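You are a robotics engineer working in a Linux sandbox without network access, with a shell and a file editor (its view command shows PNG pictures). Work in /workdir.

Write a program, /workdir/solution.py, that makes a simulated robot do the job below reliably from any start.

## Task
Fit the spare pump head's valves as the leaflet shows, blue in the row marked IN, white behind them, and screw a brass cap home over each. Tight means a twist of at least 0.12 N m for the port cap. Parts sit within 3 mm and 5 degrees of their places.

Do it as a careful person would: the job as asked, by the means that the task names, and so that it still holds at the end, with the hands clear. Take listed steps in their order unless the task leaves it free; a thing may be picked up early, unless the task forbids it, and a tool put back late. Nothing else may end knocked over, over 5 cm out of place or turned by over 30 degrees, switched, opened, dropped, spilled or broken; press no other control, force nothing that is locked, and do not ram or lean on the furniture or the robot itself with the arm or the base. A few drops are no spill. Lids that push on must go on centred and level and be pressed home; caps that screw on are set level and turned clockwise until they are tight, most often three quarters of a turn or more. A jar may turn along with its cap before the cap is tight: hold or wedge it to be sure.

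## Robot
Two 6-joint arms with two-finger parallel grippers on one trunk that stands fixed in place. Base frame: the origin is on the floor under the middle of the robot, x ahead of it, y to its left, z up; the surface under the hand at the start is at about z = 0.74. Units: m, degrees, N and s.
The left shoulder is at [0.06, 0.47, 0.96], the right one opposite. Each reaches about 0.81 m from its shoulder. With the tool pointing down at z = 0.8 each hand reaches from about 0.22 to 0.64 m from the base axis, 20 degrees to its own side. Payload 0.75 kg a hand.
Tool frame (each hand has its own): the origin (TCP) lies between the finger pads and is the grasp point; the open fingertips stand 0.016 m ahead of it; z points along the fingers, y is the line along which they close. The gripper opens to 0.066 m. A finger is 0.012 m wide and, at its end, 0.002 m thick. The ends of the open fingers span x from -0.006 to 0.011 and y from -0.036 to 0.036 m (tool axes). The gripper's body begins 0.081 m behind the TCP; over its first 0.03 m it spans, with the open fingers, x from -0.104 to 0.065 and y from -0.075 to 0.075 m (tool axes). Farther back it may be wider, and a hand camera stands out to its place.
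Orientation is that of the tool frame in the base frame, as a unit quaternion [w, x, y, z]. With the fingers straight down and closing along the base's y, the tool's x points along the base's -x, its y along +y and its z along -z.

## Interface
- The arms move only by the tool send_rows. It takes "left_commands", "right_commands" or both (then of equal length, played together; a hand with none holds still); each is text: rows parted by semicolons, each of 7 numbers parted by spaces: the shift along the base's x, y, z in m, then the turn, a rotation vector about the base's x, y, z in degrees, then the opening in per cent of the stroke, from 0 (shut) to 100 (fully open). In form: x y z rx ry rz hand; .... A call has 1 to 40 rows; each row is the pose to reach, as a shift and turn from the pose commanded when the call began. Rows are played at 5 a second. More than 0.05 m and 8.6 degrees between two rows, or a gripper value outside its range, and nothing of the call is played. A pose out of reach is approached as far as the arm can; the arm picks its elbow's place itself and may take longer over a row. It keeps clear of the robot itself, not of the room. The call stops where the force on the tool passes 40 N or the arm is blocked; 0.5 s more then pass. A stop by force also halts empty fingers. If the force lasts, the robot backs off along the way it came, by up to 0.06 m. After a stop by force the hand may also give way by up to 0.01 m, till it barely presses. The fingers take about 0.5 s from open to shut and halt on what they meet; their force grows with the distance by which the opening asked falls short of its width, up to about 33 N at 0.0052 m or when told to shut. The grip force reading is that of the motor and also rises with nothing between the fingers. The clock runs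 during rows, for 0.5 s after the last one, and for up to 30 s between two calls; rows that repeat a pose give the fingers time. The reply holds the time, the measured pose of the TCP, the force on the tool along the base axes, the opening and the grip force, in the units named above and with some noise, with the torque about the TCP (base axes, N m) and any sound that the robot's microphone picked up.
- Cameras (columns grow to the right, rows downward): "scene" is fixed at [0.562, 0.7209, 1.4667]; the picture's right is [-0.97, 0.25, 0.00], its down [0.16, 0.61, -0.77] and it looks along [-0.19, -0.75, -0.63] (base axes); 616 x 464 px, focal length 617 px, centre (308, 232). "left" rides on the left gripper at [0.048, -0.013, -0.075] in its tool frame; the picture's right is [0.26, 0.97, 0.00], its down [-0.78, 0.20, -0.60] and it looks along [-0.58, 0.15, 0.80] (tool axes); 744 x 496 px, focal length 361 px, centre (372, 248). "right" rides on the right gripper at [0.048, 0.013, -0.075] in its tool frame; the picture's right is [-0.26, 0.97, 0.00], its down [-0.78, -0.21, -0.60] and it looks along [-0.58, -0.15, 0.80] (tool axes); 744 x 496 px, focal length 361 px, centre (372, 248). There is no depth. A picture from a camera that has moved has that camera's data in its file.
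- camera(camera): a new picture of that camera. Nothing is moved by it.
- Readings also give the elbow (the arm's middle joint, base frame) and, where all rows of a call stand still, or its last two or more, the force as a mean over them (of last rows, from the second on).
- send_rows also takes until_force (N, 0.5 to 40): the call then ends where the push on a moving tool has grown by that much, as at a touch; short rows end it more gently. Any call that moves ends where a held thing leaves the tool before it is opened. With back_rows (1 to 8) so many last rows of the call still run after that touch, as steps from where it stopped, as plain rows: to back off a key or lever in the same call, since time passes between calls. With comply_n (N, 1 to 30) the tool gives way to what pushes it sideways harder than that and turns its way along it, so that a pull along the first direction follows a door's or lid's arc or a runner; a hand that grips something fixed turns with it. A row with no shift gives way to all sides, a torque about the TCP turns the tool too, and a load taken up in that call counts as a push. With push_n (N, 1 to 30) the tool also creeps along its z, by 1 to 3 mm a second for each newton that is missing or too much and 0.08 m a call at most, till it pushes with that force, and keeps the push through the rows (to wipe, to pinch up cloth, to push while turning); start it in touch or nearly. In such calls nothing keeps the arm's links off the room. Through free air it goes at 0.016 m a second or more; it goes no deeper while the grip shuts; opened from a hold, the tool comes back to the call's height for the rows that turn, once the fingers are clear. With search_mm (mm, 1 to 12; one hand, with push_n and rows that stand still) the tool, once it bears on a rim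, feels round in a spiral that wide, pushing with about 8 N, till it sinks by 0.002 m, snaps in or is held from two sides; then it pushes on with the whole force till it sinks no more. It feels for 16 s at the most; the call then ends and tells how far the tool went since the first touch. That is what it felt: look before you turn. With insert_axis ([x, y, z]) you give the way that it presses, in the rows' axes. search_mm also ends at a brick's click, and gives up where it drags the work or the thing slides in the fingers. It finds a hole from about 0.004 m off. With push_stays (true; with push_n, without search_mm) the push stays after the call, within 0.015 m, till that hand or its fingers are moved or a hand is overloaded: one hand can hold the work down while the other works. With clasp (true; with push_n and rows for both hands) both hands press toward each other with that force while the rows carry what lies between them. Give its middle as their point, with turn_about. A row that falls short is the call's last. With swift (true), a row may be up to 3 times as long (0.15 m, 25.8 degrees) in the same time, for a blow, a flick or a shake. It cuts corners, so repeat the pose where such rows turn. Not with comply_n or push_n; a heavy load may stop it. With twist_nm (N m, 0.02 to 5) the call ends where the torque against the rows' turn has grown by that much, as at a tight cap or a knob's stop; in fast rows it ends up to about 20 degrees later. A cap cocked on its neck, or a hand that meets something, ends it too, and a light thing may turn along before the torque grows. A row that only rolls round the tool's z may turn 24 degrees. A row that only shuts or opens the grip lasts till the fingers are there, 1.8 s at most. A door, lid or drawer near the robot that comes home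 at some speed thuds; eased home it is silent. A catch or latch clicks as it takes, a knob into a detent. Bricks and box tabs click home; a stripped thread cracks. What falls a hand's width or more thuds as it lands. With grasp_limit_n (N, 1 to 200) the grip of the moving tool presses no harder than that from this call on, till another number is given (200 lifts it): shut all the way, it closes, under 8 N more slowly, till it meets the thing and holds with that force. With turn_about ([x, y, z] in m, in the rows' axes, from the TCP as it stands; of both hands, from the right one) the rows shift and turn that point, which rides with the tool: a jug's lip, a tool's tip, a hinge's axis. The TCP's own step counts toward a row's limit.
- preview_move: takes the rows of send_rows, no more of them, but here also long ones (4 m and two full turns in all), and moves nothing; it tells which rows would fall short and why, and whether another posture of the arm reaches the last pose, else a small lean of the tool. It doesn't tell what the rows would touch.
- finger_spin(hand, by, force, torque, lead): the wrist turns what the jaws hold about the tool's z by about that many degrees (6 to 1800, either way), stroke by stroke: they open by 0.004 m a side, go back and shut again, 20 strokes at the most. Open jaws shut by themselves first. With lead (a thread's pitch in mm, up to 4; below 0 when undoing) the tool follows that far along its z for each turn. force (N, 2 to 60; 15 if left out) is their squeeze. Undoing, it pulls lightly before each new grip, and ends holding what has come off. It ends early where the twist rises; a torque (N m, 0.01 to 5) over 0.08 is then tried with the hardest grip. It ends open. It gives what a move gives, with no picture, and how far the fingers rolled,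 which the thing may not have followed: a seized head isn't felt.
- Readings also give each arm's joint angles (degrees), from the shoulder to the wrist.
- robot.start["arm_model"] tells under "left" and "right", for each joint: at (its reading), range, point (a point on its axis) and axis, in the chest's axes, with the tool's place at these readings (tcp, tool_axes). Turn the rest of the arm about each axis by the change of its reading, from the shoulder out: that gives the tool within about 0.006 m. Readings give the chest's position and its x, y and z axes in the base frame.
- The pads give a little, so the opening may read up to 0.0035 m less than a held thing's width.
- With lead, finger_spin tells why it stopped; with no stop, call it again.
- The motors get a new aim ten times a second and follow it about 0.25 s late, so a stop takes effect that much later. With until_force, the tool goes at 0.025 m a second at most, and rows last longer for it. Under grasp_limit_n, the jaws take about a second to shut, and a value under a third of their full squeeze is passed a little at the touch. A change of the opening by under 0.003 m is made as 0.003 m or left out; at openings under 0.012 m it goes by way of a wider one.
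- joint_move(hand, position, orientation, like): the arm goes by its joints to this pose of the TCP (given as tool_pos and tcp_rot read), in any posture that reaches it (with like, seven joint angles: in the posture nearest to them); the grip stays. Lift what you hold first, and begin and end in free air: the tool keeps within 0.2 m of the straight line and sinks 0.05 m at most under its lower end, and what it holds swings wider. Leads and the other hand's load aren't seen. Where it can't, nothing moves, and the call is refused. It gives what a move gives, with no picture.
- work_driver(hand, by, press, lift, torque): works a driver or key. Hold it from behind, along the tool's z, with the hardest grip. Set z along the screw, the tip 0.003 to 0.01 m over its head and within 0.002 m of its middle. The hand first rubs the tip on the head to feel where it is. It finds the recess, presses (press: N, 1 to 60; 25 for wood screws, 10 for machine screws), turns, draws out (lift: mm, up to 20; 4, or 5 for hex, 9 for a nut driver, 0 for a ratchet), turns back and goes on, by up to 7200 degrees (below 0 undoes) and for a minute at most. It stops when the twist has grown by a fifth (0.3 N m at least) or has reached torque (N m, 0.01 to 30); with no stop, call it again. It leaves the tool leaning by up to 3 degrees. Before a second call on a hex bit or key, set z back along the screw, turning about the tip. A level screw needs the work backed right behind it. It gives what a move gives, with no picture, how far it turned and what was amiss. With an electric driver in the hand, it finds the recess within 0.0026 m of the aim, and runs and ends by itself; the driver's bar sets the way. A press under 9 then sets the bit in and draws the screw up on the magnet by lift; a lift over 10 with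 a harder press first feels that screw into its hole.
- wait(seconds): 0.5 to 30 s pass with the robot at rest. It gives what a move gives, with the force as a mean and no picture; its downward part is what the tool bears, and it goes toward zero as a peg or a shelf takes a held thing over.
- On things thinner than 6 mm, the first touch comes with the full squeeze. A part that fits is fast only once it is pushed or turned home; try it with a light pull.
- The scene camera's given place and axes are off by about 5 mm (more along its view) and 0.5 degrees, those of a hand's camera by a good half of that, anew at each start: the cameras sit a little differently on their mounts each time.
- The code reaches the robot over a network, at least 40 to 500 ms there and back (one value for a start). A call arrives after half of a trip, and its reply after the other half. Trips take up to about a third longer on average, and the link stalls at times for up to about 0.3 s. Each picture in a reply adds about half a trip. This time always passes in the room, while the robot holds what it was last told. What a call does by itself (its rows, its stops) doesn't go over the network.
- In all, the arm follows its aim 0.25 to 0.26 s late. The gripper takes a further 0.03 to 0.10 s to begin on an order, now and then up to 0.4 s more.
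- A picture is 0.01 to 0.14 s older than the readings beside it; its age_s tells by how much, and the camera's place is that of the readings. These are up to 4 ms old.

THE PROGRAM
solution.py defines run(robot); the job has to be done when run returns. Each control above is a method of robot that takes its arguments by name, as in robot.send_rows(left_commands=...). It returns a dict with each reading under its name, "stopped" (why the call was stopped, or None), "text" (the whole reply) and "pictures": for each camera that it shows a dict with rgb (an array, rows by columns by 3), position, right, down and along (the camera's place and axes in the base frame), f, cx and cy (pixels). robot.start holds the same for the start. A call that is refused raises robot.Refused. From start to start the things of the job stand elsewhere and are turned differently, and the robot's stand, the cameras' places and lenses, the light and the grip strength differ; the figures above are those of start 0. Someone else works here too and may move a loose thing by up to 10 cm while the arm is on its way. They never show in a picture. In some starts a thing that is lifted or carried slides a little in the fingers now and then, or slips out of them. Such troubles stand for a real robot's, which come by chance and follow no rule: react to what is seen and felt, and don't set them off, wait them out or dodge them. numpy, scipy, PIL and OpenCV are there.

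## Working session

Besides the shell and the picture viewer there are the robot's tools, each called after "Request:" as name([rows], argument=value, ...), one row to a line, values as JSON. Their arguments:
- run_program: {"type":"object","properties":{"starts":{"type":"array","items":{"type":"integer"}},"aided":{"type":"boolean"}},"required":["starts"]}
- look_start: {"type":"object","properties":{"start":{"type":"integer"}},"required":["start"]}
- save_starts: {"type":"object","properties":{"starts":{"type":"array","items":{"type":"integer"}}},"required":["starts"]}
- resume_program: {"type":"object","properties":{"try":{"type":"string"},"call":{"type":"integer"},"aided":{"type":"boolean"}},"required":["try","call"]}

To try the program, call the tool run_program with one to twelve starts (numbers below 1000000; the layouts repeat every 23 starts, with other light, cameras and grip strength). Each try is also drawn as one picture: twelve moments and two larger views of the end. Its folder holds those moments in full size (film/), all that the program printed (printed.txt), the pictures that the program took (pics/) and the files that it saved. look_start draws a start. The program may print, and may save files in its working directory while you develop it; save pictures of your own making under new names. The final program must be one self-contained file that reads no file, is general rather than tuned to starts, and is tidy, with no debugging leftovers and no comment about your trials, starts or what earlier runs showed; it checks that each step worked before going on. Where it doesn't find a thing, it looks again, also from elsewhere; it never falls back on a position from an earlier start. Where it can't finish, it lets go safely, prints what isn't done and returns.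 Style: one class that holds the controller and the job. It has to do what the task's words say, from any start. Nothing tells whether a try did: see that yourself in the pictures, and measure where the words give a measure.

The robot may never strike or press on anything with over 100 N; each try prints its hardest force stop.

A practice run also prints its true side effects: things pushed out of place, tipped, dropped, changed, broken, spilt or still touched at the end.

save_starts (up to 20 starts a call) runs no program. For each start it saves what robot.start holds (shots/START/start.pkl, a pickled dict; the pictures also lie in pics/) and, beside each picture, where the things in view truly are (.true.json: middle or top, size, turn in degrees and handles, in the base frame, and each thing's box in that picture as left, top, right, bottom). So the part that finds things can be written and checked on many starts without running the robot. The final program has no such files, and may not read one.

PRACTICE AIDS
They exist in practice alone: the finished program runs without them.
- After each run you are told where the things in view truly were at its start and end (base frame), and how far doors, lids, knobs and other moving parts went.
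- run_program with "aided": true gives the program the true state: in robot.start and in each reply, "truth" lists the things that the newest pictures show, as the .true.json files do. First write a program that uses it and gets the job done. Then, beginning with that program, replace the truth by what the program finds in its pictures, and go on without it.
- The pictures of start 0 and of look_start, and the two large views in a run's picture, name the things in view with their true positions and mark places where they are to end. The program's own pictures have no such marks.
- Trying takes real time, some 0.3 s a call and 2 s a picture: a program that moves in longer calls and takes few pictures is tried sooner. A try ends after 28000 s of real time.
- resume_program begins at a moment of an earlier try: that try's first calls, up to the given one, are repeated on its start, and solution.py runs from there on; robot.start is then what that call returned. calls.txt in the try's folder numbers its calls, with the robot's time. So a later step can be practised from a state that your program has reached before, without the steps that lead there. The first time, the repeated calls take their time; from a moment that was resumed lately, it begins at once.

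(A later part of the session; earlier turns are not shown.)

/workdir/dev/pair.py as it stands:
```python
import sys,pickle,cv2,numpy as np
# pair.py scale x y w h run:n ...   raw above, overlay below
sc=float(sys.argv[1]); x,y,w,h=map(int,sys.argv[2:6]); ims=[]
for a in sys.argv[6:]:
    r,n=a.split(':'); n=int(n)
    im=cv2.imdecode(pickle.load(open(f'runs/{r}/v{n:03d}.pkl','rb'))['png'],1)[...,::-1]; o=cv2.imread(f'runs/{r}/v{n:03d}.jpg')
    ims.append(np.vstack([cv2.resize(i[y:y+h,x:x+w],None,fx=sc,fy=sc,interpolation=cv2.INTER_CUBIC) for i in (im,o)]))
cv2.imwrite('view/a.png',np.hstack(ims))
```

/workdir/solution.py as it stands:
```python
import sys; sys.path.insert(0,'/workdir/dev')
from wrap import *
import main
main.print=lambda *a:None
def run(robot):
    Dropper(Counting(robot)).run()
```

Request:
run_program(starts=[71,57,78,79,80,81])

```text
start 71: the program ran to its end; ended at 1208 s after 610 calls; force stops 0; side effects: none; picture: runs/030_start71/film.png
truly, at the start (base frame, m): inlet valve middle [0.578, 0.18, 0.753], turned 4.0 degrees; inlet valve middle [0.611, 0.146, 0.753], turned 8.0 degrees; inlet valve middle [0.656, 0.118, 0.753], turned -67.0 degrees; outlet valve middle [0.324, -0.034, 0.753], turned -53.0 degrees; outlet valve middle [0.385, -0.095, 0.753], turned -105.0 degrees; outlet valve middle [0.442, -0.104, 0.753], turned -91.0 degrees; port cap middle [0.4, 0.172, 0.751], turned -118.0 degrees; port cap middle [0.525, 0.214, 0.751], turned -159.0 degrees; port cap middle [0.478, 0.148, 0.751], turned -135.0 degrees; port cap middle [0.398, 0.087, 0.751], turned -108.0 degrees; port cap middle [0.335, 0.056, 0.751], turned 107.0 degrees; port cap middle [0.257, 0.073, 0.751], turned 134.0 degrees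; nozzle kit box middle [0.612, 0.23, 0.75], turned -42.0 degrees; leaflet middle [0.699, -0.108, 0.873], turned -127.0 degrees; brown mailer right inner wall middle [0.63, 0.34, 0.741], turned to -0.0 degrees (shut 90.0, open 0.0); brown mailer right wall top middle [0.654, 0.364, 0.741], turned to -0.0 degrees (shut 90.0, open 0.0)
truly, at the end (base frame, m): inlet valve middle [0.452, 0.006, 0.773], turned -46.0 degrees; port cap middle [0.486, 0.04, 0.788], turned 9.0 degrees; port cap middle [0.521, 0.005, 0.788], turned 119.0 degrees; port cap middle [0.452, 0.006, 0.788], turned 35.0 degrees; port cap middle [0.487, -0.029, 0.788], turned -160.0 degrees; port cap middle [0.52, 0.074, 0.788], turned 73.0 degrees; port cap middle [0.555, 0.039, 0.788], turned 169.0 degrees
truly, parts that move: brown mailer right inner wall turns from 90 (shut) to 0 (open) degrees: -0 at the start, -0 to -0 on the way, -0 at the end; brown mailer right wall top turns from 90 (shut) to 0 (open) degrees: -0 at the start, -0 to -0 on the way, -0 at the end; brown mailer right lid wing turns from 90 (shut) to 0 (open) degrees: 0 at the start, 0 to 0 on the way, 0 at the end; brown mailer right outer wall turns from 90 (shut) to 0 (open) degrees: -0 at the start, -0 to -0 on the way, -0 at the end; brown mailer right front ear turns from 90 (shut) to 0 (open) degrees: -0 at the start, -0 to -0 on the way, -0 at the end; brown mailer right back ear turns from 90 (shut) to 0 (open) degrees: 0 at the start, 0 to 0 on the way, 0 at the end; tap lever turns from 0 (shut) to 90 (open) degrees: -0 at the start, -0 to -0 on the way, -0 at the end

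start 57: the program ran to its end; ended at 892 s after 538 calls; force stops 0; side effects: none; picture: runs/030_start57/film.png
truly, at the start (base frame, m): inlet valve middle [0.487, 0.239, 0.753], turned -109.0 degrees; inlet valve middle [0.601, 0.164, 0.753], turned -138.0 degrees; inlet valve middle [0.623, 0.107, 0.753], turned -63.0 degrees; outlet valve middle [0.333, -0.031, 0.753], turned -144.0 degrees; outlet valve middle [0.377, -0.068, 0.753], turned 45.0 degrees; outlet valve middle [0.413, -0.109, 0.753], turned -89.0 degrees; port cap middle [0.413, 0.273, 0.751], turned 168.0 degrees; port cap middle [0.445, 0.199, 0.751], turned -132.0 degrees; port cap middle [0.382, 0.174, 0.751], turned -123.0 degrees; port cap middle [0.326, 0.149, 0.751], turned -125.0 degrees; port cap middle [0.302, 0.089, 0.751], turned -129.0 degrees; port cap middle [0.254, 0.175, 0.751], turned -111.0 degrees; leaflet middle [0.686, -0.082, 0.873], turned -128.0 degrees; brown mailer right inner wall middle [0.595, 0.376, 0.741], turned to -0.0 degrees (shut 90.0, open 0.0); nozzle kit box middle [0.576, 0.265, 0.75], turned -42.0 degrees; brown mailer right front ear middle [0.595, 0.491, 0.741], turned to -0.0 degrees (shut 90.0, open 0.0)
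truly, at the end (base frame, m): inlet valve middle [0.416, 0.042, 0.773], turned -91.0 degrees; port cap middle [0.484, 0.11, 0.788], turned 165.0 degrees; port cap middle [0.486, 0.04, 0.788], turned 135.0 degrees; port cap middle [0.452, 0.006, 0.788], turned 155.0 degrees; port cap middle [0.52, 0.074, 0.788], turned 164.0 degrees; port cap middle [0.45, 0.076, 0.788], turned -106.0 degrees; port cap middle [0.416, 0.042, 0.788], turned -101.0 degrees; tap lever middle [0.429, -0.454, 1.02], turned to -0.0 degrees (shut 0.0, open 90.0); nozzle kit box middle [0.576, 0.265, 0.75], turned -42.0 degrees; brown mailer right inner wall middle [0.595, 0.376, 0.741], turned to -0.0 degrees (shut 90.0, open 0.0)
truly, parts that move: brown mailer right inner wall turns from 90 (shut) to 0 (open) degrees: -0 at the start, -0 to -0 on the way, -0 at the end; brown mailer right front ear turns from 90 (shut) to 0 (open) degrees: -0 at the start, -0 to -0 on the way, -0 at the end; tap lever turns from 0 (shut) to 90 (open) degrees: -0 at the start, -0 to -0 on the way, -0 at the end; brown mailer right wall top turns from 90 (shut) to 0 (open) degrees: -0 at the start, -0 to -0 on the way, -0 at the end; brown mailer right lid wing turns from 90 (shut) to 0 (open) degrees: 0 at the start, 0 to 0 on the way, 0 at the end; brown mailer lid turns from 90 (shut) to 0 (open) degrees: -0 at the start, -0 to -0 on the way, -0 at the end; brown mailer tuck flap turns from 90 (shut) to 0 (open) degrees: -0 at the start, -0 to -0 on the way, -0 at the end; brown mailer back wall turns from 90 (shut) to 0 (open) degrees: -0 at the start, -0 to -0 on the way, -0 at the end

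start 78: the program ran to its end; ended at 1071 s after 545 calls; force stops 0; side effects: none; picture: runs/030_start78/film.png
truly, at the start (base frame, m): inlet valve middle [0.382, 0.232, 0.753], turned 68.0 degrees; inlet valve middle [0.522, 0.305, 0.753], turned -88.0 degrees; inlet valve middle [0.631, 0.2, 0.753], turned -76.0 degrees; outlet valve middle [0.324, 0.043, 0.753], turned 0.0 degrees; outlet valve middle [0.353, -0.002, 0.753], turned -114.0 degrees; outlet valve middle [0.404, -0.027, 0.753], turned -65.0 degrees; port cap middle [0.381, 0.3, 0.751], turned -129.0 degrees; port cap middle [0.48, 0.328, 0.751], turned -143.0 degrees; port cap middle [0.415, 0.265, 0.751], turned -126.0 degrees; port cap middle [0.337, 0.203, 0.751], turned -158.0 degrees; port cap middle [0.281, 0.166, 0.751], turned -131.0 degrees; port cap middle [0.315, 0.122, 0.751], turned -108.0 degrees; leaflet middle [0.66, -0.013, 0.873], turned -140.0 degrees; tap lever middle [0.429, -0.383, 1.02], turned to -0.0 degrees (shut 0.0, open 90.0); nozzle kit box middle [0.576, 0.336, 0.75], turned -42.0 degrees; brown mailer right inner wall middle [0.595, 0.446, 0.741], turned to -0.0 degrees (shut 90.0, open 0.0)
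truly, at the end (base frame, m): inlet valve middle [0.417, 0.112, 0.773], turned -69.0 degrees; port cap middle [0.416, 0.112, 0.788], turned 139.0 degrees; port cap middle [0.52, 0.145, 0.788], turned -74.0 degrees; port cap middle [0.452, 0.077, 0.788], turned 34.0 degrees; port cap middle [0.484, 0.18, 0.788], turned 115.0 degrees; port cap middle [0.45, 0.146, 0.788], turned -46.0 degrees; port cap middle [0.486, 0.111, 0.788], turned 164.0 degrees; tap lever middle [0.429, -0.383, 1.02], turned to -0.0 degrees (shut 0.0, open 90.0); nozzle kit box middle [0.576, 0.336, 0.75], turned -42.0 degrees
truly, parts that move: tap lever turns from 0 (shut) to 90 (open) degrees: -0 at the start, -0 to -0 on the way, -0 at the end; brown mailer right inner wall turns from 90 (shut) to 0 (open) degrees: -0 at the start, -0 to -0 on the way, -0 at the end; brown mailer right lid wing turns from 90 (shut) to 0 (open) degrees: 0 at the start, 0 to 0 on the way, 0 at the end; brown mailer right wall top turns from 90 (shut) to 0 (open) degrees: -0 at the start, -0 to -0 on the way, -0 at the end; brown mailer right back ear turns from 90 (shut) to 0 (open) degrees: 0 at the start, 0 to 0 on the way, 0 at the end; brown mailer right front ear turns from 90 (shut) to 0 (open) degrees: -0 at the start, -0 to -0 on the way, -0 at the end; brown mailer right outer wall turns from 90 (shut) to 0 (open) degrees: -0 at the start, -0 to -0 on the way, -0 at the end; brown mailer front wall turns from 90 (shut) to 0 (open) degrees: 0 at the start, 0 to 0 on the way, 0 at the end

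start 79: the program ran to its end; ended at 1071 s after 616 calls; force stops 0; side effects: none; picture: runs/030_start79/film.png
truly, at the start (base frame, m): inlet valve middle [0.538, 0.22, 0.753], turned 70.0 degrees; inlet valve middle [0.574, 0.161, 0.753], turned -96.0 degrees; inlet valve middle [0.687, 0.122, 0.753], turned -97.0 degrees; outlet valve middle [0.351, -0.07, 0.753], turned -132.0 degrees; outlet valve middle [0.36, -0.027, 0.753], turned -132.0 degrees; outlet valve middle [0.483, -0.131, 0.753], turned -117.0 degrees; port cap middle [0.45, 0.227, 0.751], turned -126.0 degrees; port cap middle [0.354, 0.146, 0.751], turned -154.0 degrees; port cap middle [0.466, 0.171, 0.751], turned -137.0 degrees; port cap middle [0.406, 0.085, 0.751], turned -148.0 degrees; port cap middle [0.315, 0.096, 0.751], turned 147.0 degrees; port cap middle [0.288, 0.051, 0.751], turned -121.0 degrees; leaflet middle [0.74, -0.149, 0.873], turned -134.0 degrees; nozzle kit box middle [0.612, 0.23, 0.75], turned -42.0 degrees
truly, at the end (base frame, m): inlet valve middle [0.452, 0.006, 0.773], turned -90.0 degrees; port cap middle [0.486, 0.04, 0.788], turned -111.0 degrees; port cap middle [0.521, 0.005, 0.788], turned -26.0 degrees; port cap middle [0.487, -0.029, 0.788], turned -150.0 degrees; port cap middle [0.555, 0.039, 0.788], turned 109.0 degrees; port cap middle [0.52, 0.074, 0.788], turned 69.0 degrees; port cap middle [0.452, 0.006, 0.788], turned 129.0 degrees; tap lever middle [0.465, -0.489, 1.02], turned to -0.0 degrees (shut 0.0, open 90.0)
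truly, parts that move: brown mailer right inner wall turns from 90 (shut) to 0 (open) degrees: -0 at the start, -0 to -0 on the way, -0 at the end; brown mailer right wall top turns from 90 (shut) to 0 (open) degrees: -0 at the start, -0 to -0 on the way, -0 at the end; brown mailer right back ear turns from 90 (shut) to 0 (open) degrees: 0 at the start, 0 to 0 on the way, 0 at the end; brown mailer right lid wing turns from 90 (shut) to 0 (open) degrees: 0 at the start, 0 to 0 on the way, 0 at the end; brown mailer right outer wall turns from 90 (shut) to 0 (open) degrees: -0 at the start, -0 to -0 on the way, -0 at the end; brown mailer right front ear turns from 90 (shut) to 0 (open) degrees: -0 at the start, -0 to -0 on the way, -0 at the end; brown mailer lid turns from 90 (shut) to 0 (open) degrees: -0 at the start, -0 to -0 on the way, -0 at the end; brown mailer back wall turns from 90 (shut) to 0 (open) degrees: -0 at the start, -0 to -0 on the way, -0 at the end

start 80: the program ran to its end; ended at 820 s after 525 calls; force stops 0; side effects: none; picture: runs/030_start80/film.png
truly, at the start (base frame, m): inlet valve middle [0.487, 0.239, 0.753], turned -109.0 degrees; inlet valve middle [0.6, 0.164, 0.753], turned -138.0 degrees; inlet valve middle [0.623, 0.107, 0.753], turned -63.0 degrees; outlet valve middle [0.333, -0.031, 0.753], turned -144.0 degrees; outlet valve middle [0.377, -0.068, 0.753], turned 45.0 degrees; outlet valve middle [0.413, -0.109, 0.753], turned -89.0 degrees; port cap middle [0.413, 0.273, 0.751], turned 168.0 degrees; port cap middle [0.445, 0.199, 0.751], turned -132.0 degrees; port cap middle [0.381, 0.175, 0.751], turned -123.0 degrees; port cap middle [0.326, 0.15, 0.751], turned -124.0 degrees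; port cap middle [0.302, 0.089, 0.751], turned -129.0 degrees; port cap middle [0.254, 0.175, 0.751], turned -111.0 degrees; brown mailer right inner wall middle [0.595, 0.376, 0.741], turned to -0.0 degrees (shut 90.0, open 0.0); nozzle kit box middle [0.576, 0.265, 0.75], turned -42.0 degrees; brown mailer right front ear middle [0.594, 0.491, 0.741], turned to -0.0 degrees (shut 90.0, open 0.0); brown mailer right wall top middle [0.619, 0.4, 0.741], turned to -0.0 degrees (shut 90.0, open 0.0)
truly, at the end (base frame, m): inlet valve middle [0.416, 0.042, 0.773], turned -47.0 degrees; port cap middle [0.486, 0.04, 0.788], turned 154.0 degrees; port cap middle [0.52, 0.074, 0.788], turned 134.0 degrees; port cap middle [0.484, 0.11, 0.788], turned -170.0 degrees; port cap middle [0.45, 0.076, 0.788], turned 14.0 degrees; port cap middle [0.452, 0.007, 0.788], turned 155.0 degrees; port cap middle [0.416, 0.042, 0.788], turned 140.0 degrees; tap lever middle [0.43, -0.453, 1.02], turned to -0.0 degrees (shut 0.0, open 90.0); nozzle kit box middle [0.576, 0.265, 0.75], turned -42.0 degrees; brown mailer right inner wall middle [0.595, 0.376, 0.741], turned to -0.0 degrees (shut 90.0, open 0.0)
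truly, parts that move: brown mailer right inner wall turns from 90 (shut) to 0 (open) degrees: -0 at the start, -0 to -0 on the way, -0 at the end; brown mailer right front ear turns from 90 (shut) to 0 (open) degrees: -0 at the start, -0 to -0 on the way, -0 at the end; brown mailer right wall top turns from 90 (shut) to 0 (open) degrees: -0 at the start, -0 to -0 on the way, -0 at the end; tap lever turns from 0 (shut) to 90 (open) degrees: -0 at the start, -0 to -0 on the way, -0 at the end; brown mailer right lid wing turns from 90 (shut) to 0 (open) degrees: 0 at the start, 0 to 0 on the way, 0 at the end; brown mailer lid turns from 90 (shut) to 0 (open) degrees: -0 at the start, -0 to -0 on the way, -0 at the end; brown mailer tuck flap turns from 90 (shut) to 0 (open) degrees: -0 at the start, -0 to -0 on the way, -0 at the end; brown mailer back wall turns from 90 (shut) to 0 (open) degrees: -0 at the start, -0 to -0 on the way, -0 at the end

start 81: the program ran to its end; ended at 811 s after 498 calls; force stops 0; side effects: none; picture: runs/030_start81/film.png
truly, at the start (base frame, m): inlet valve middle [0.589, 0.222, 0.753], turned -130.0 degrees; inlet valve middle [0.633, 0.194, 0.753], turned -110.0 degrees; inlet valve middle [0.682, 0.169, 0.753], turned -107.0 degrees; outlet valve middle [0.371, 0.013, 0.753], turned 53.0 degrees; outlet valve middle [0.381, -0.037, 0.753], turned -100.0 degrees; outlet valve middle [0.471, -0.058, 0.753], turned -120.0 degrees; port cap middle [0.528, 0.291, 0.751], turned -166.0 degrees; port cap middle [0.464, 0.265, 0.751], turned -110.0 degrees; port cap middle [0.444, 0.19, 0.751], turned 155.0 degrees; port cap middle [0.391, 0.222, 0.751], turned -119.0 degrees; port cap middle [0.355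, 0.139, 0.751], turned -141.0 degrees; port cap middle [0.298, 0.19, 0.751], turned -126.0 degrees; leaflet middle [0.716, -0.051, 0.873], turned -125.0 degrees; nozzle kit box middle [0.612, 0.301, 0.75], turned -42.0 degrees; brown mailer right inner wall middle [0.63, 0.411, 0.741], turned to -0.0 degrees (shut 90.0, open 0.0)
truly, at the end (base frame, m): inlet valve middle [0.486, 0.111, 0.773], turned 175.0 degrees; inlet valve middle [0.452, 0.077, 0.773], turned -70.0 degrees; port cap middle [0.52, 0.145, 0.788], turned -136.0 degrees; port cap middle [0.487, 0.042, 0.788], turned -169.0 degrees; port cap middle [0.555, 0.11, 0.788], turned 169.0 degrees; port cap middle [0.521, 0.076, 0.788], turned 136.0 degrees; port cap middle [0.452, 0.077, 0.788], turned -40.0 degrees; port cap middle [0.486, 0.111, 0.788], turned -144.0 degrees; tap lever middle [0.465, -0.418, 1.02], turned to -0.0 degrees (shut 0.0, open 90.0)
truly, parts that move: brown mailer right inner wall turns from 90 (shut) to 0 (open) degrees: -0 at the start, -0 to -0 on the way, -0 at the end; brown mailer right wall top turns from 90 (shut) to 0 (open) degrees: -0 at the start, -0 to -0 on the way, -0 at the end; brown mailer right lid wing turns from 90 (shut) to 0 (open) degrees: 0 at the start, 0 to 0 on the way, 0 at the end; brown mailer right back ear turns from 90 (shut) to 0 (open) degrees: 0 at the start, 0 to 0 on the way, 0 at the end; brown mailer right outer wall turns from 90 (shut) to 0 (open) degrees: -0 at the start, -0 to -0 on the way, -0 at the end; brown mailer right front ear turns from 90 (shut) to 0 (open) degrees: -0 at the start, -0 to -0 on the way, -0 at the end; tap lever turns from 0 (shut) to 90 (open) degrees: -0 at the start, -0 to -0 on the way, -0 at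 the end
```

```bash
cd /workdir; for d in runs/030_start*; do echo "== $d"; grep -E "SETBACK|END|NOSOLVE" $d/log.txt | grep -v "practice drop" | cut -c1-130; done; grep -hE "EXAMINE.*valve True.*lean 1[5-8][0-9]" runs/030_start*/log.txt | cut -c1-120
```

```text
== runs/030_start57
 291 #175 SETBACK a blue valve does not stand where it did @ transfer>fetch
 454 #279 SETBACK a white valve does not stand where it did @ transfer>fetch
 892 #538 END 6
== runs/030_start71
 338 #178 SETBACK a blue valve is not where it was left @ rescue
1063 #535 SETBACK : stopped in row 7 (left hand): the held thing left the tool @ transfer>set_cap>raise_over>travel>follow
1207 #610 END 6
== runs/030_start78
 101 #51 SETBACK a blue valve does not stand where it did @ transfer>fetch
 154 #75 SETBACK a blue valve is not where it was left @ rescue
 774 #394 SETBACK a cap does not stand where it did @ transfer>fetch
 893 #454 SETBACK a cap does not stand where it did @ transfer>fetch
1070 #545 END 6
== runs/030_start79
 211 #134 SETBACK a blue valve is missing @ transfer
 283 #172 SETBACK a blue valve is not where it was left @ rescue
 744 #431 SETBACK a cap does not stand where it did @ transfer>fetch
 949 #540 SETBACK a cap does not stand where it did @ transfer>fetch
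1071 #616 END 6
== runs/030_start80
 368 #245 SETBACK : stopped in row 7 (left hand): the held thing left the tool @ rescue>shift>set_down>travel>follow
 820 #525 END 6
== runs/030_start81
 655 #400 SETBACK a cap is not where it was left @ rescue
 703 #427 SETBACK a cap does not stand where it did @ transfer>fetch
 811 #498 END 6
```

```bash
cd /workdir && sed -n 1,25p dev/main.py; grep -n "#" dev/main.py | cut -c1-140; grep -nE "open\(|import " dev/main.py
```

```text
"""Fits the spare pump head's six valves and screws a brass cap home over each.

Places are kept in the pump head's frame: the origin on the bench under its middle, x along the rows of ports and y
away from the robot. A stance is the place of the fingertips, the heading that the tool leans towards, and its tilt.
The arms are soft and their readings are off, so each arm's model is corrected whenever its camera sees the head.
"""
import itertools
from collections import namedtuple
from types import SimpleNamespace

import cv2
import numpy as np
from scipy import ndimage, optimize

MM, RAD = 0.001, np.pi / 180
UP = np.array([0.0, 0, 1])

BENCH_HEIGHT = 0.74
RIM = 40 * MM
PLATE = np.array([97, 69]) * MM
PORTS = np.array([[x, y, 0] for y in (-25, 25) for x in (-48, 0, 48)]) * MM
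VALVE_BODY = ((9.7, 0.2, 3), (10, 6, 9.6), (7.45, 9.7, 25))
CAP_BODY = ((10.4, 0.5, 6.3), (15, 7, 8.8), (11, 9, 21.7))


414:# A part is held at "hold" above its base when it stands and at "waist" when it has fallen. It comes to rest at one
415:# of the leans in "rests", and "tips" are the greatest leans from which it surely falls to each but the last.
690:    # ---- The arms' model
773:    # ---- Moving
882:    # ---- Choosing stances
1037:    # ---- Looking
1256:    # ---- Taking parts and putting them down
1361:    # ---- Fitting parts
1494:    # ---- The job
7:import itertools
8:from collections import namedtuple
9:from types import SimpleNamespace
11:import cv2
12:import numpy as np
13:from scipy import ndimage, optimize
```

```bash
cd /workdir && x(){ awk -v a=$2 -v b=$3 '$1>=a && $1<=b' runs/030_start$1/log.txt | grep -E "DROP|SETBACK|EXAMINE|SEIZE|SETDOWN|SURVEYED" | grep -vE "practice drop" | cut -c1-115; }; echo 71; x 71 270 400; echo 78; x 78 60 215; echo 79; x 79 60 345 | grep -vE "EXAMINE .* False 0.[0-2]"; echo 81; x 81 600 760
```

```text
71
 286 #153 EXAMINE cap False 0.22 1.04 [-373.5 35.0 14.0] lean 52 low 1.4 False
 304 #161 SURVEYED 10 []
 311 #163 EXAMINE blue valve True 0.57 0.68 [-185.2 -17.8 9.4] lean 97 low -0.1 False
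 311 #163 SEIZE left blue valve h-55 t36 strain 1.3 cost 16.9
 335 #176 SETDOWN [-200.9 -211.8 8.5] lean 86
 338 #178 EXAMINE blue valve False 0.30 0.55 [-200.9 -211.8 8.5] lean 102 low -1.1 False
 338 #178 SETBACK a blue valve is not where it was left @ rescue
 364 #190 EXAMINE blue valve True 0.47 0.77 [-216.2 -220.6 9.2] lean 99 low 0.8 False
 364 #190 SURVEYED 10 []
 367 #192 EXAMINE blue valve True 0.48 0.78 [-217.0 -219.7 9.2] lean 100 low 1.2 False
 367 #192 SEIZE left blue valve h100 t-39 strain 0.0 cost 1.2
 398 #206 SETDOWN [-174.3 -187.8 12.7] lean 9
78
  65 #33 SURVEYED 12 []
 101 #51 EXAMINE blue valve True 0.63 0.79 [-29.8 -129.3 9.6] lean 102 low -2.4 False
 101 #51 SETBACK a blue valve does not stand where it did @ transfer>fetch
 119 #59 SURVEYED 11 []
 124 #61 EXAMINE blue valve True 0.57 0.74 [-30.6 -128.9 9.5] lean 96 low -1.0 False
 124 #61 SEIZE left blue valve h86 t-24 strain 0.0 cost 1.4
 150 #73 SETDOWN [-220.2 -194.6 12.7] lean 14
 154 #75 EXAMINE blue valve False 0.00 0.00 [-220.2 -194.6 12.7] lean 0 low 12.9 False
 154 #75 SETBACK a blue valve is not where it was left @ rescue
 182 #87 EXAMINE cap True 0.54 0.89 [-237.0 -254.6 13.9] lean 104 low -4.6 False
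 186 #89 EXAMINE blue valve True 0.55 0.76 [-27.7 -133.5 9.2] lean 99 low 1.3 False
 186 #89 SURVEYED 11 []
 191 #91 EXAMINE cap True 0.51 0.87 [-238.9 -252.6 13.7] lean 105 low 0.4 False
 191 #91 SEIZE left cap h120 t51 strain 0.0 cost 1.5
79
  76 #43 SURVEYED 12 []
 152 #99 DROP blue valve 5 9
 183 #118 EXAMINE blue valve False 0.43 0.68 [-94.0 -95.0 34.0] lean 100 low 2.5 False
 211 #134 SURVEYED 9 ['blue valve']
 211 #134 SETBACK a blue valve is missing @ transfer
 235 #146 EXAMINE blue valve True 0.53 0.65 [-105.2 -86.8 9.8] lean 92 low -1.1 False
 254 #156 SURVEYED 10 []
 258 #158 EXAMINE blue valve True 0.50 0.84 [-106.5 -87.2 9.2] lean 99 low 0.7 False
 258 #158 SEIZE left blue valve h-90 t-18 strain 0.2 cost 2.3
 278 #170 SETDOWN [-185.9 -168.8 13.9] lean 25
 283 #172 SETBACK a blue valve is not where it was left @ rescue
 301 #182 SURVEYED 10 []
81
 628 #384 EXAMINE cap True 0.56 0.85 [-199.7 -133.2 13.9] lean 110 low -2.4 False
 628 #384 SURVEYED 3 []
 630 #386 EXAMINE cap True 0.56 0.85 [-200.0 -132.3 13.9] lean 110 low -2.3 False
 630 #386 SEIZE left cap h-40 t-12 strain 0.7 cost 8.4
 652 #398 SETDOWN [-53.2 -172.2 12.0] lean 65
 655 #400 EXAMINE cap False 0.19 0.40 [-53.2 -172.2 12.0] lean 63 low 1.6 False
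 655 #400 SETBACK a cap is not where it was left @ rescue
 673 #410 SURVEYED 3 []
 703 #427 EXAMINE cap True 0.59 0.83 [-70.4 -153.4 14.8] lean 58 low -3.4 False
 703 #427 SETBACK a cap does not stand where it did @ transfer>fetch
 720 #437 SURVEYED 2 []
 726 #439 EXAMINE cap True 0.60 0.96 [-70.9 -155.0 14.7] lean 57 low -2.8 False
 726 #439 SEIZE left cap h-35 t-18 strain 0.0 cost 0.4
 748 #452 SETDOWN [140.9 -116.0 11.2] lean 4
 750 #454 EXAMINE cap True 0.78 1.04 [140.2 -117.9 11.0] lean 3 low -2.8 True
```

```bash
cd /workdir && awk '$1>=124 && $1<=154' runs/030_start78/log.txt | grep -v " miss \|sight" | cut -c1-125; grep -h -A22 SEIZE runs/0{27,29,30}_start*/log.txt | awk '/SEIZE/{k=$5; done=0} / 0 tip /{ if(!done){match($0,/ w[0-9.]+/); print k,substr($0,RSTART+2,RLENGTH-2); done=1}}' | awk '{a[$1]=a[$1]" "$2} END{for(k in a) print k,a[k]}'
```

```text
 124 #60    l  7 tip [-31.0 -129.5 86.5] h135.2 t-0.1 w66.0 F [7.4 -5.3 -1.8] Tz -0.02
 124 #61   look 23
 124 #61 EXAMINE blue valve True 0.57 0.74 [-30.6 -128.9 9.5] lean 96 low -1.0 False
 124 #61 SEIZE left blue valve h86 t-24 strain 0.0 cost 1.4
 129 #62    l  9 tip [-67.3 -133.8 83.3] h-174.1 t-23.7 w37.1 F [2.1 -0.5 2.3] Tz -0.13
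 129 #63   look 24
 129 #63   fit edges True 0.59 180 [-29.5 -129.9 8.8] yaw -173.9 lean 0.4 moved [0.1 -0.4 0.0 -1.0 1.1 -0.7]
 132 #64    l  4 tip [-36.5 -130.8 14.4] h-174.3 t-23.6 w37.1 F [2.6 0.5 2.0] Tz -0.11
 132 #65   look 25
 132 #65   fit edges True 0.57 180 [-29.9 -129.8 8.8] yaw -175.3 lean 0.7 moved [-0.3 0.6 -1.4 0.4 -0.1 -0.0]
 134 #66    l  1 tip [-32.1 -130.9 2.7] h-174.1 t-23.8 w37.1 F [3.7 1.4 8.8] Tz -0.16
 135 #67    l  0 tip [-31.7 -132.2 2.7] h-173.7 t-24.0 w15.9 F [2.7 2.1 9.3] Tz -0.15
 135 #68   look 26
 135 #68   fit edges True 0.53 150 [-29.4 -132.8 8.6] yaw -174.7 lean 1.7 moved [-0.2 -1.7 -0.7 -0.2 3.0 -0.2]
 144 #69    l  31 tip [-215.7 -188.8 28.1] h52.0 t56.7 w15.9 F [-6.9 -2.0 3.1] Tz -0.21
 144 #70   look 27
 146 #71    l  5 tip [-215.5 -190.3 14.6] h52.2 t57.0 w15.9 F [-5.3 -2.3 2.8] Tz -0.16
 148 #72    l  0 tip [-215.8 -190.3 14.0] h52.3 t57.0 w36.9 F [-3.2 -1.1 0.8] Tz 0.14
 150 #73    l  5 tip [-294.1 -294.1 82.8] h52.1 t57.0 w36.9 F [-0.8 -2.2 -4.8] Tz 0.18
 150 #73 SETDOWN [-220.2 -194.6 12.7] lean 14
 150 #73 CHECKPOINT rescue
 154 #74    l  12 tip [-220.1 -195.0 86.3] h93.1 t0.2 w65.9 F [-8.8 0.6 0.1] Tz 0.01
 154 #75   look 28
 154 #75 EXAMINE blue valve False 0.00 0.00 [-220.2 -194.6 12.7] lean 0 low 12.9 False
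 154 #75 SETBACK a blue valve is not where it was left @ rescue
cap  28.8 28.8 28.1 29.0 28.7 28.7 28.1 28.2 27.7 28.9 28.9 28.8 28.5 28.8 30.3 28.8 28.2 28.8 28.8 28.8 28.8 29.0 28.8 29.0 29.0 28.2 28.8 28.8 28.8 28.8 28.8 28.8 28.3 29.0 28.8 29.0 29.0 29.0 28.1 28.7 28.7 28.7 28.5 28.8 28.9 28.1 28.6 28.6 28.5 28.1 28.9 28.6 28.5 28.9 28.9 28.3 28.9 28.8 29.0 29.0 28.8 28.1 28.3 29.1 29.1 28.6 28.3 28.1
white  13.5 18.5 13.8 13.3 13.7 13.4 17.8 18.6 17.0 18.7 13.7 17.9 18.2 13.7 13.6 13.5 17.0 18.5 13.5 16.5 15.1 18.4 17.6 16.9 13.6
blue  13.7 13.5 36.9 13.7 13.5 13.5 18.4 18.7 36.9 27.7 13.7 13.5 18.6 27.3 17.7 18.3 18.9 18.6 13.8 17.2 18.5 13.4 13.4 13.7 13.4 13.7 17.8 18.5 17.5 13.5 18.7 18.5 15.9 13.7 13.7 18.5
```

```bash
cd /workdir && python3 dev/pair.py 1 220 40 300 250 030_start78:25 030_start78:26 030_start78:27 030_start78:28
```

```text
(no output)
```

View /workdir/view/a.png

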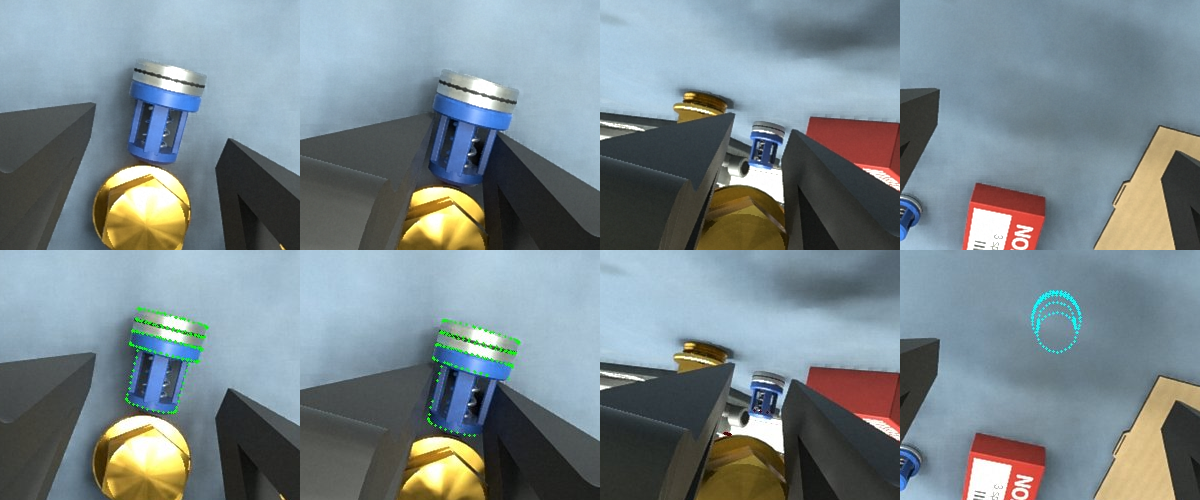

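```bash
cd /workdir && cp dev/main.py solution.py && cp dev/main.py dev/good_031.py && python3 -c "import solution" && md5sum solution.py
```

```text
3b1ffbfa8412c91029e5f6a5d9d3b6ba  solution.py
```

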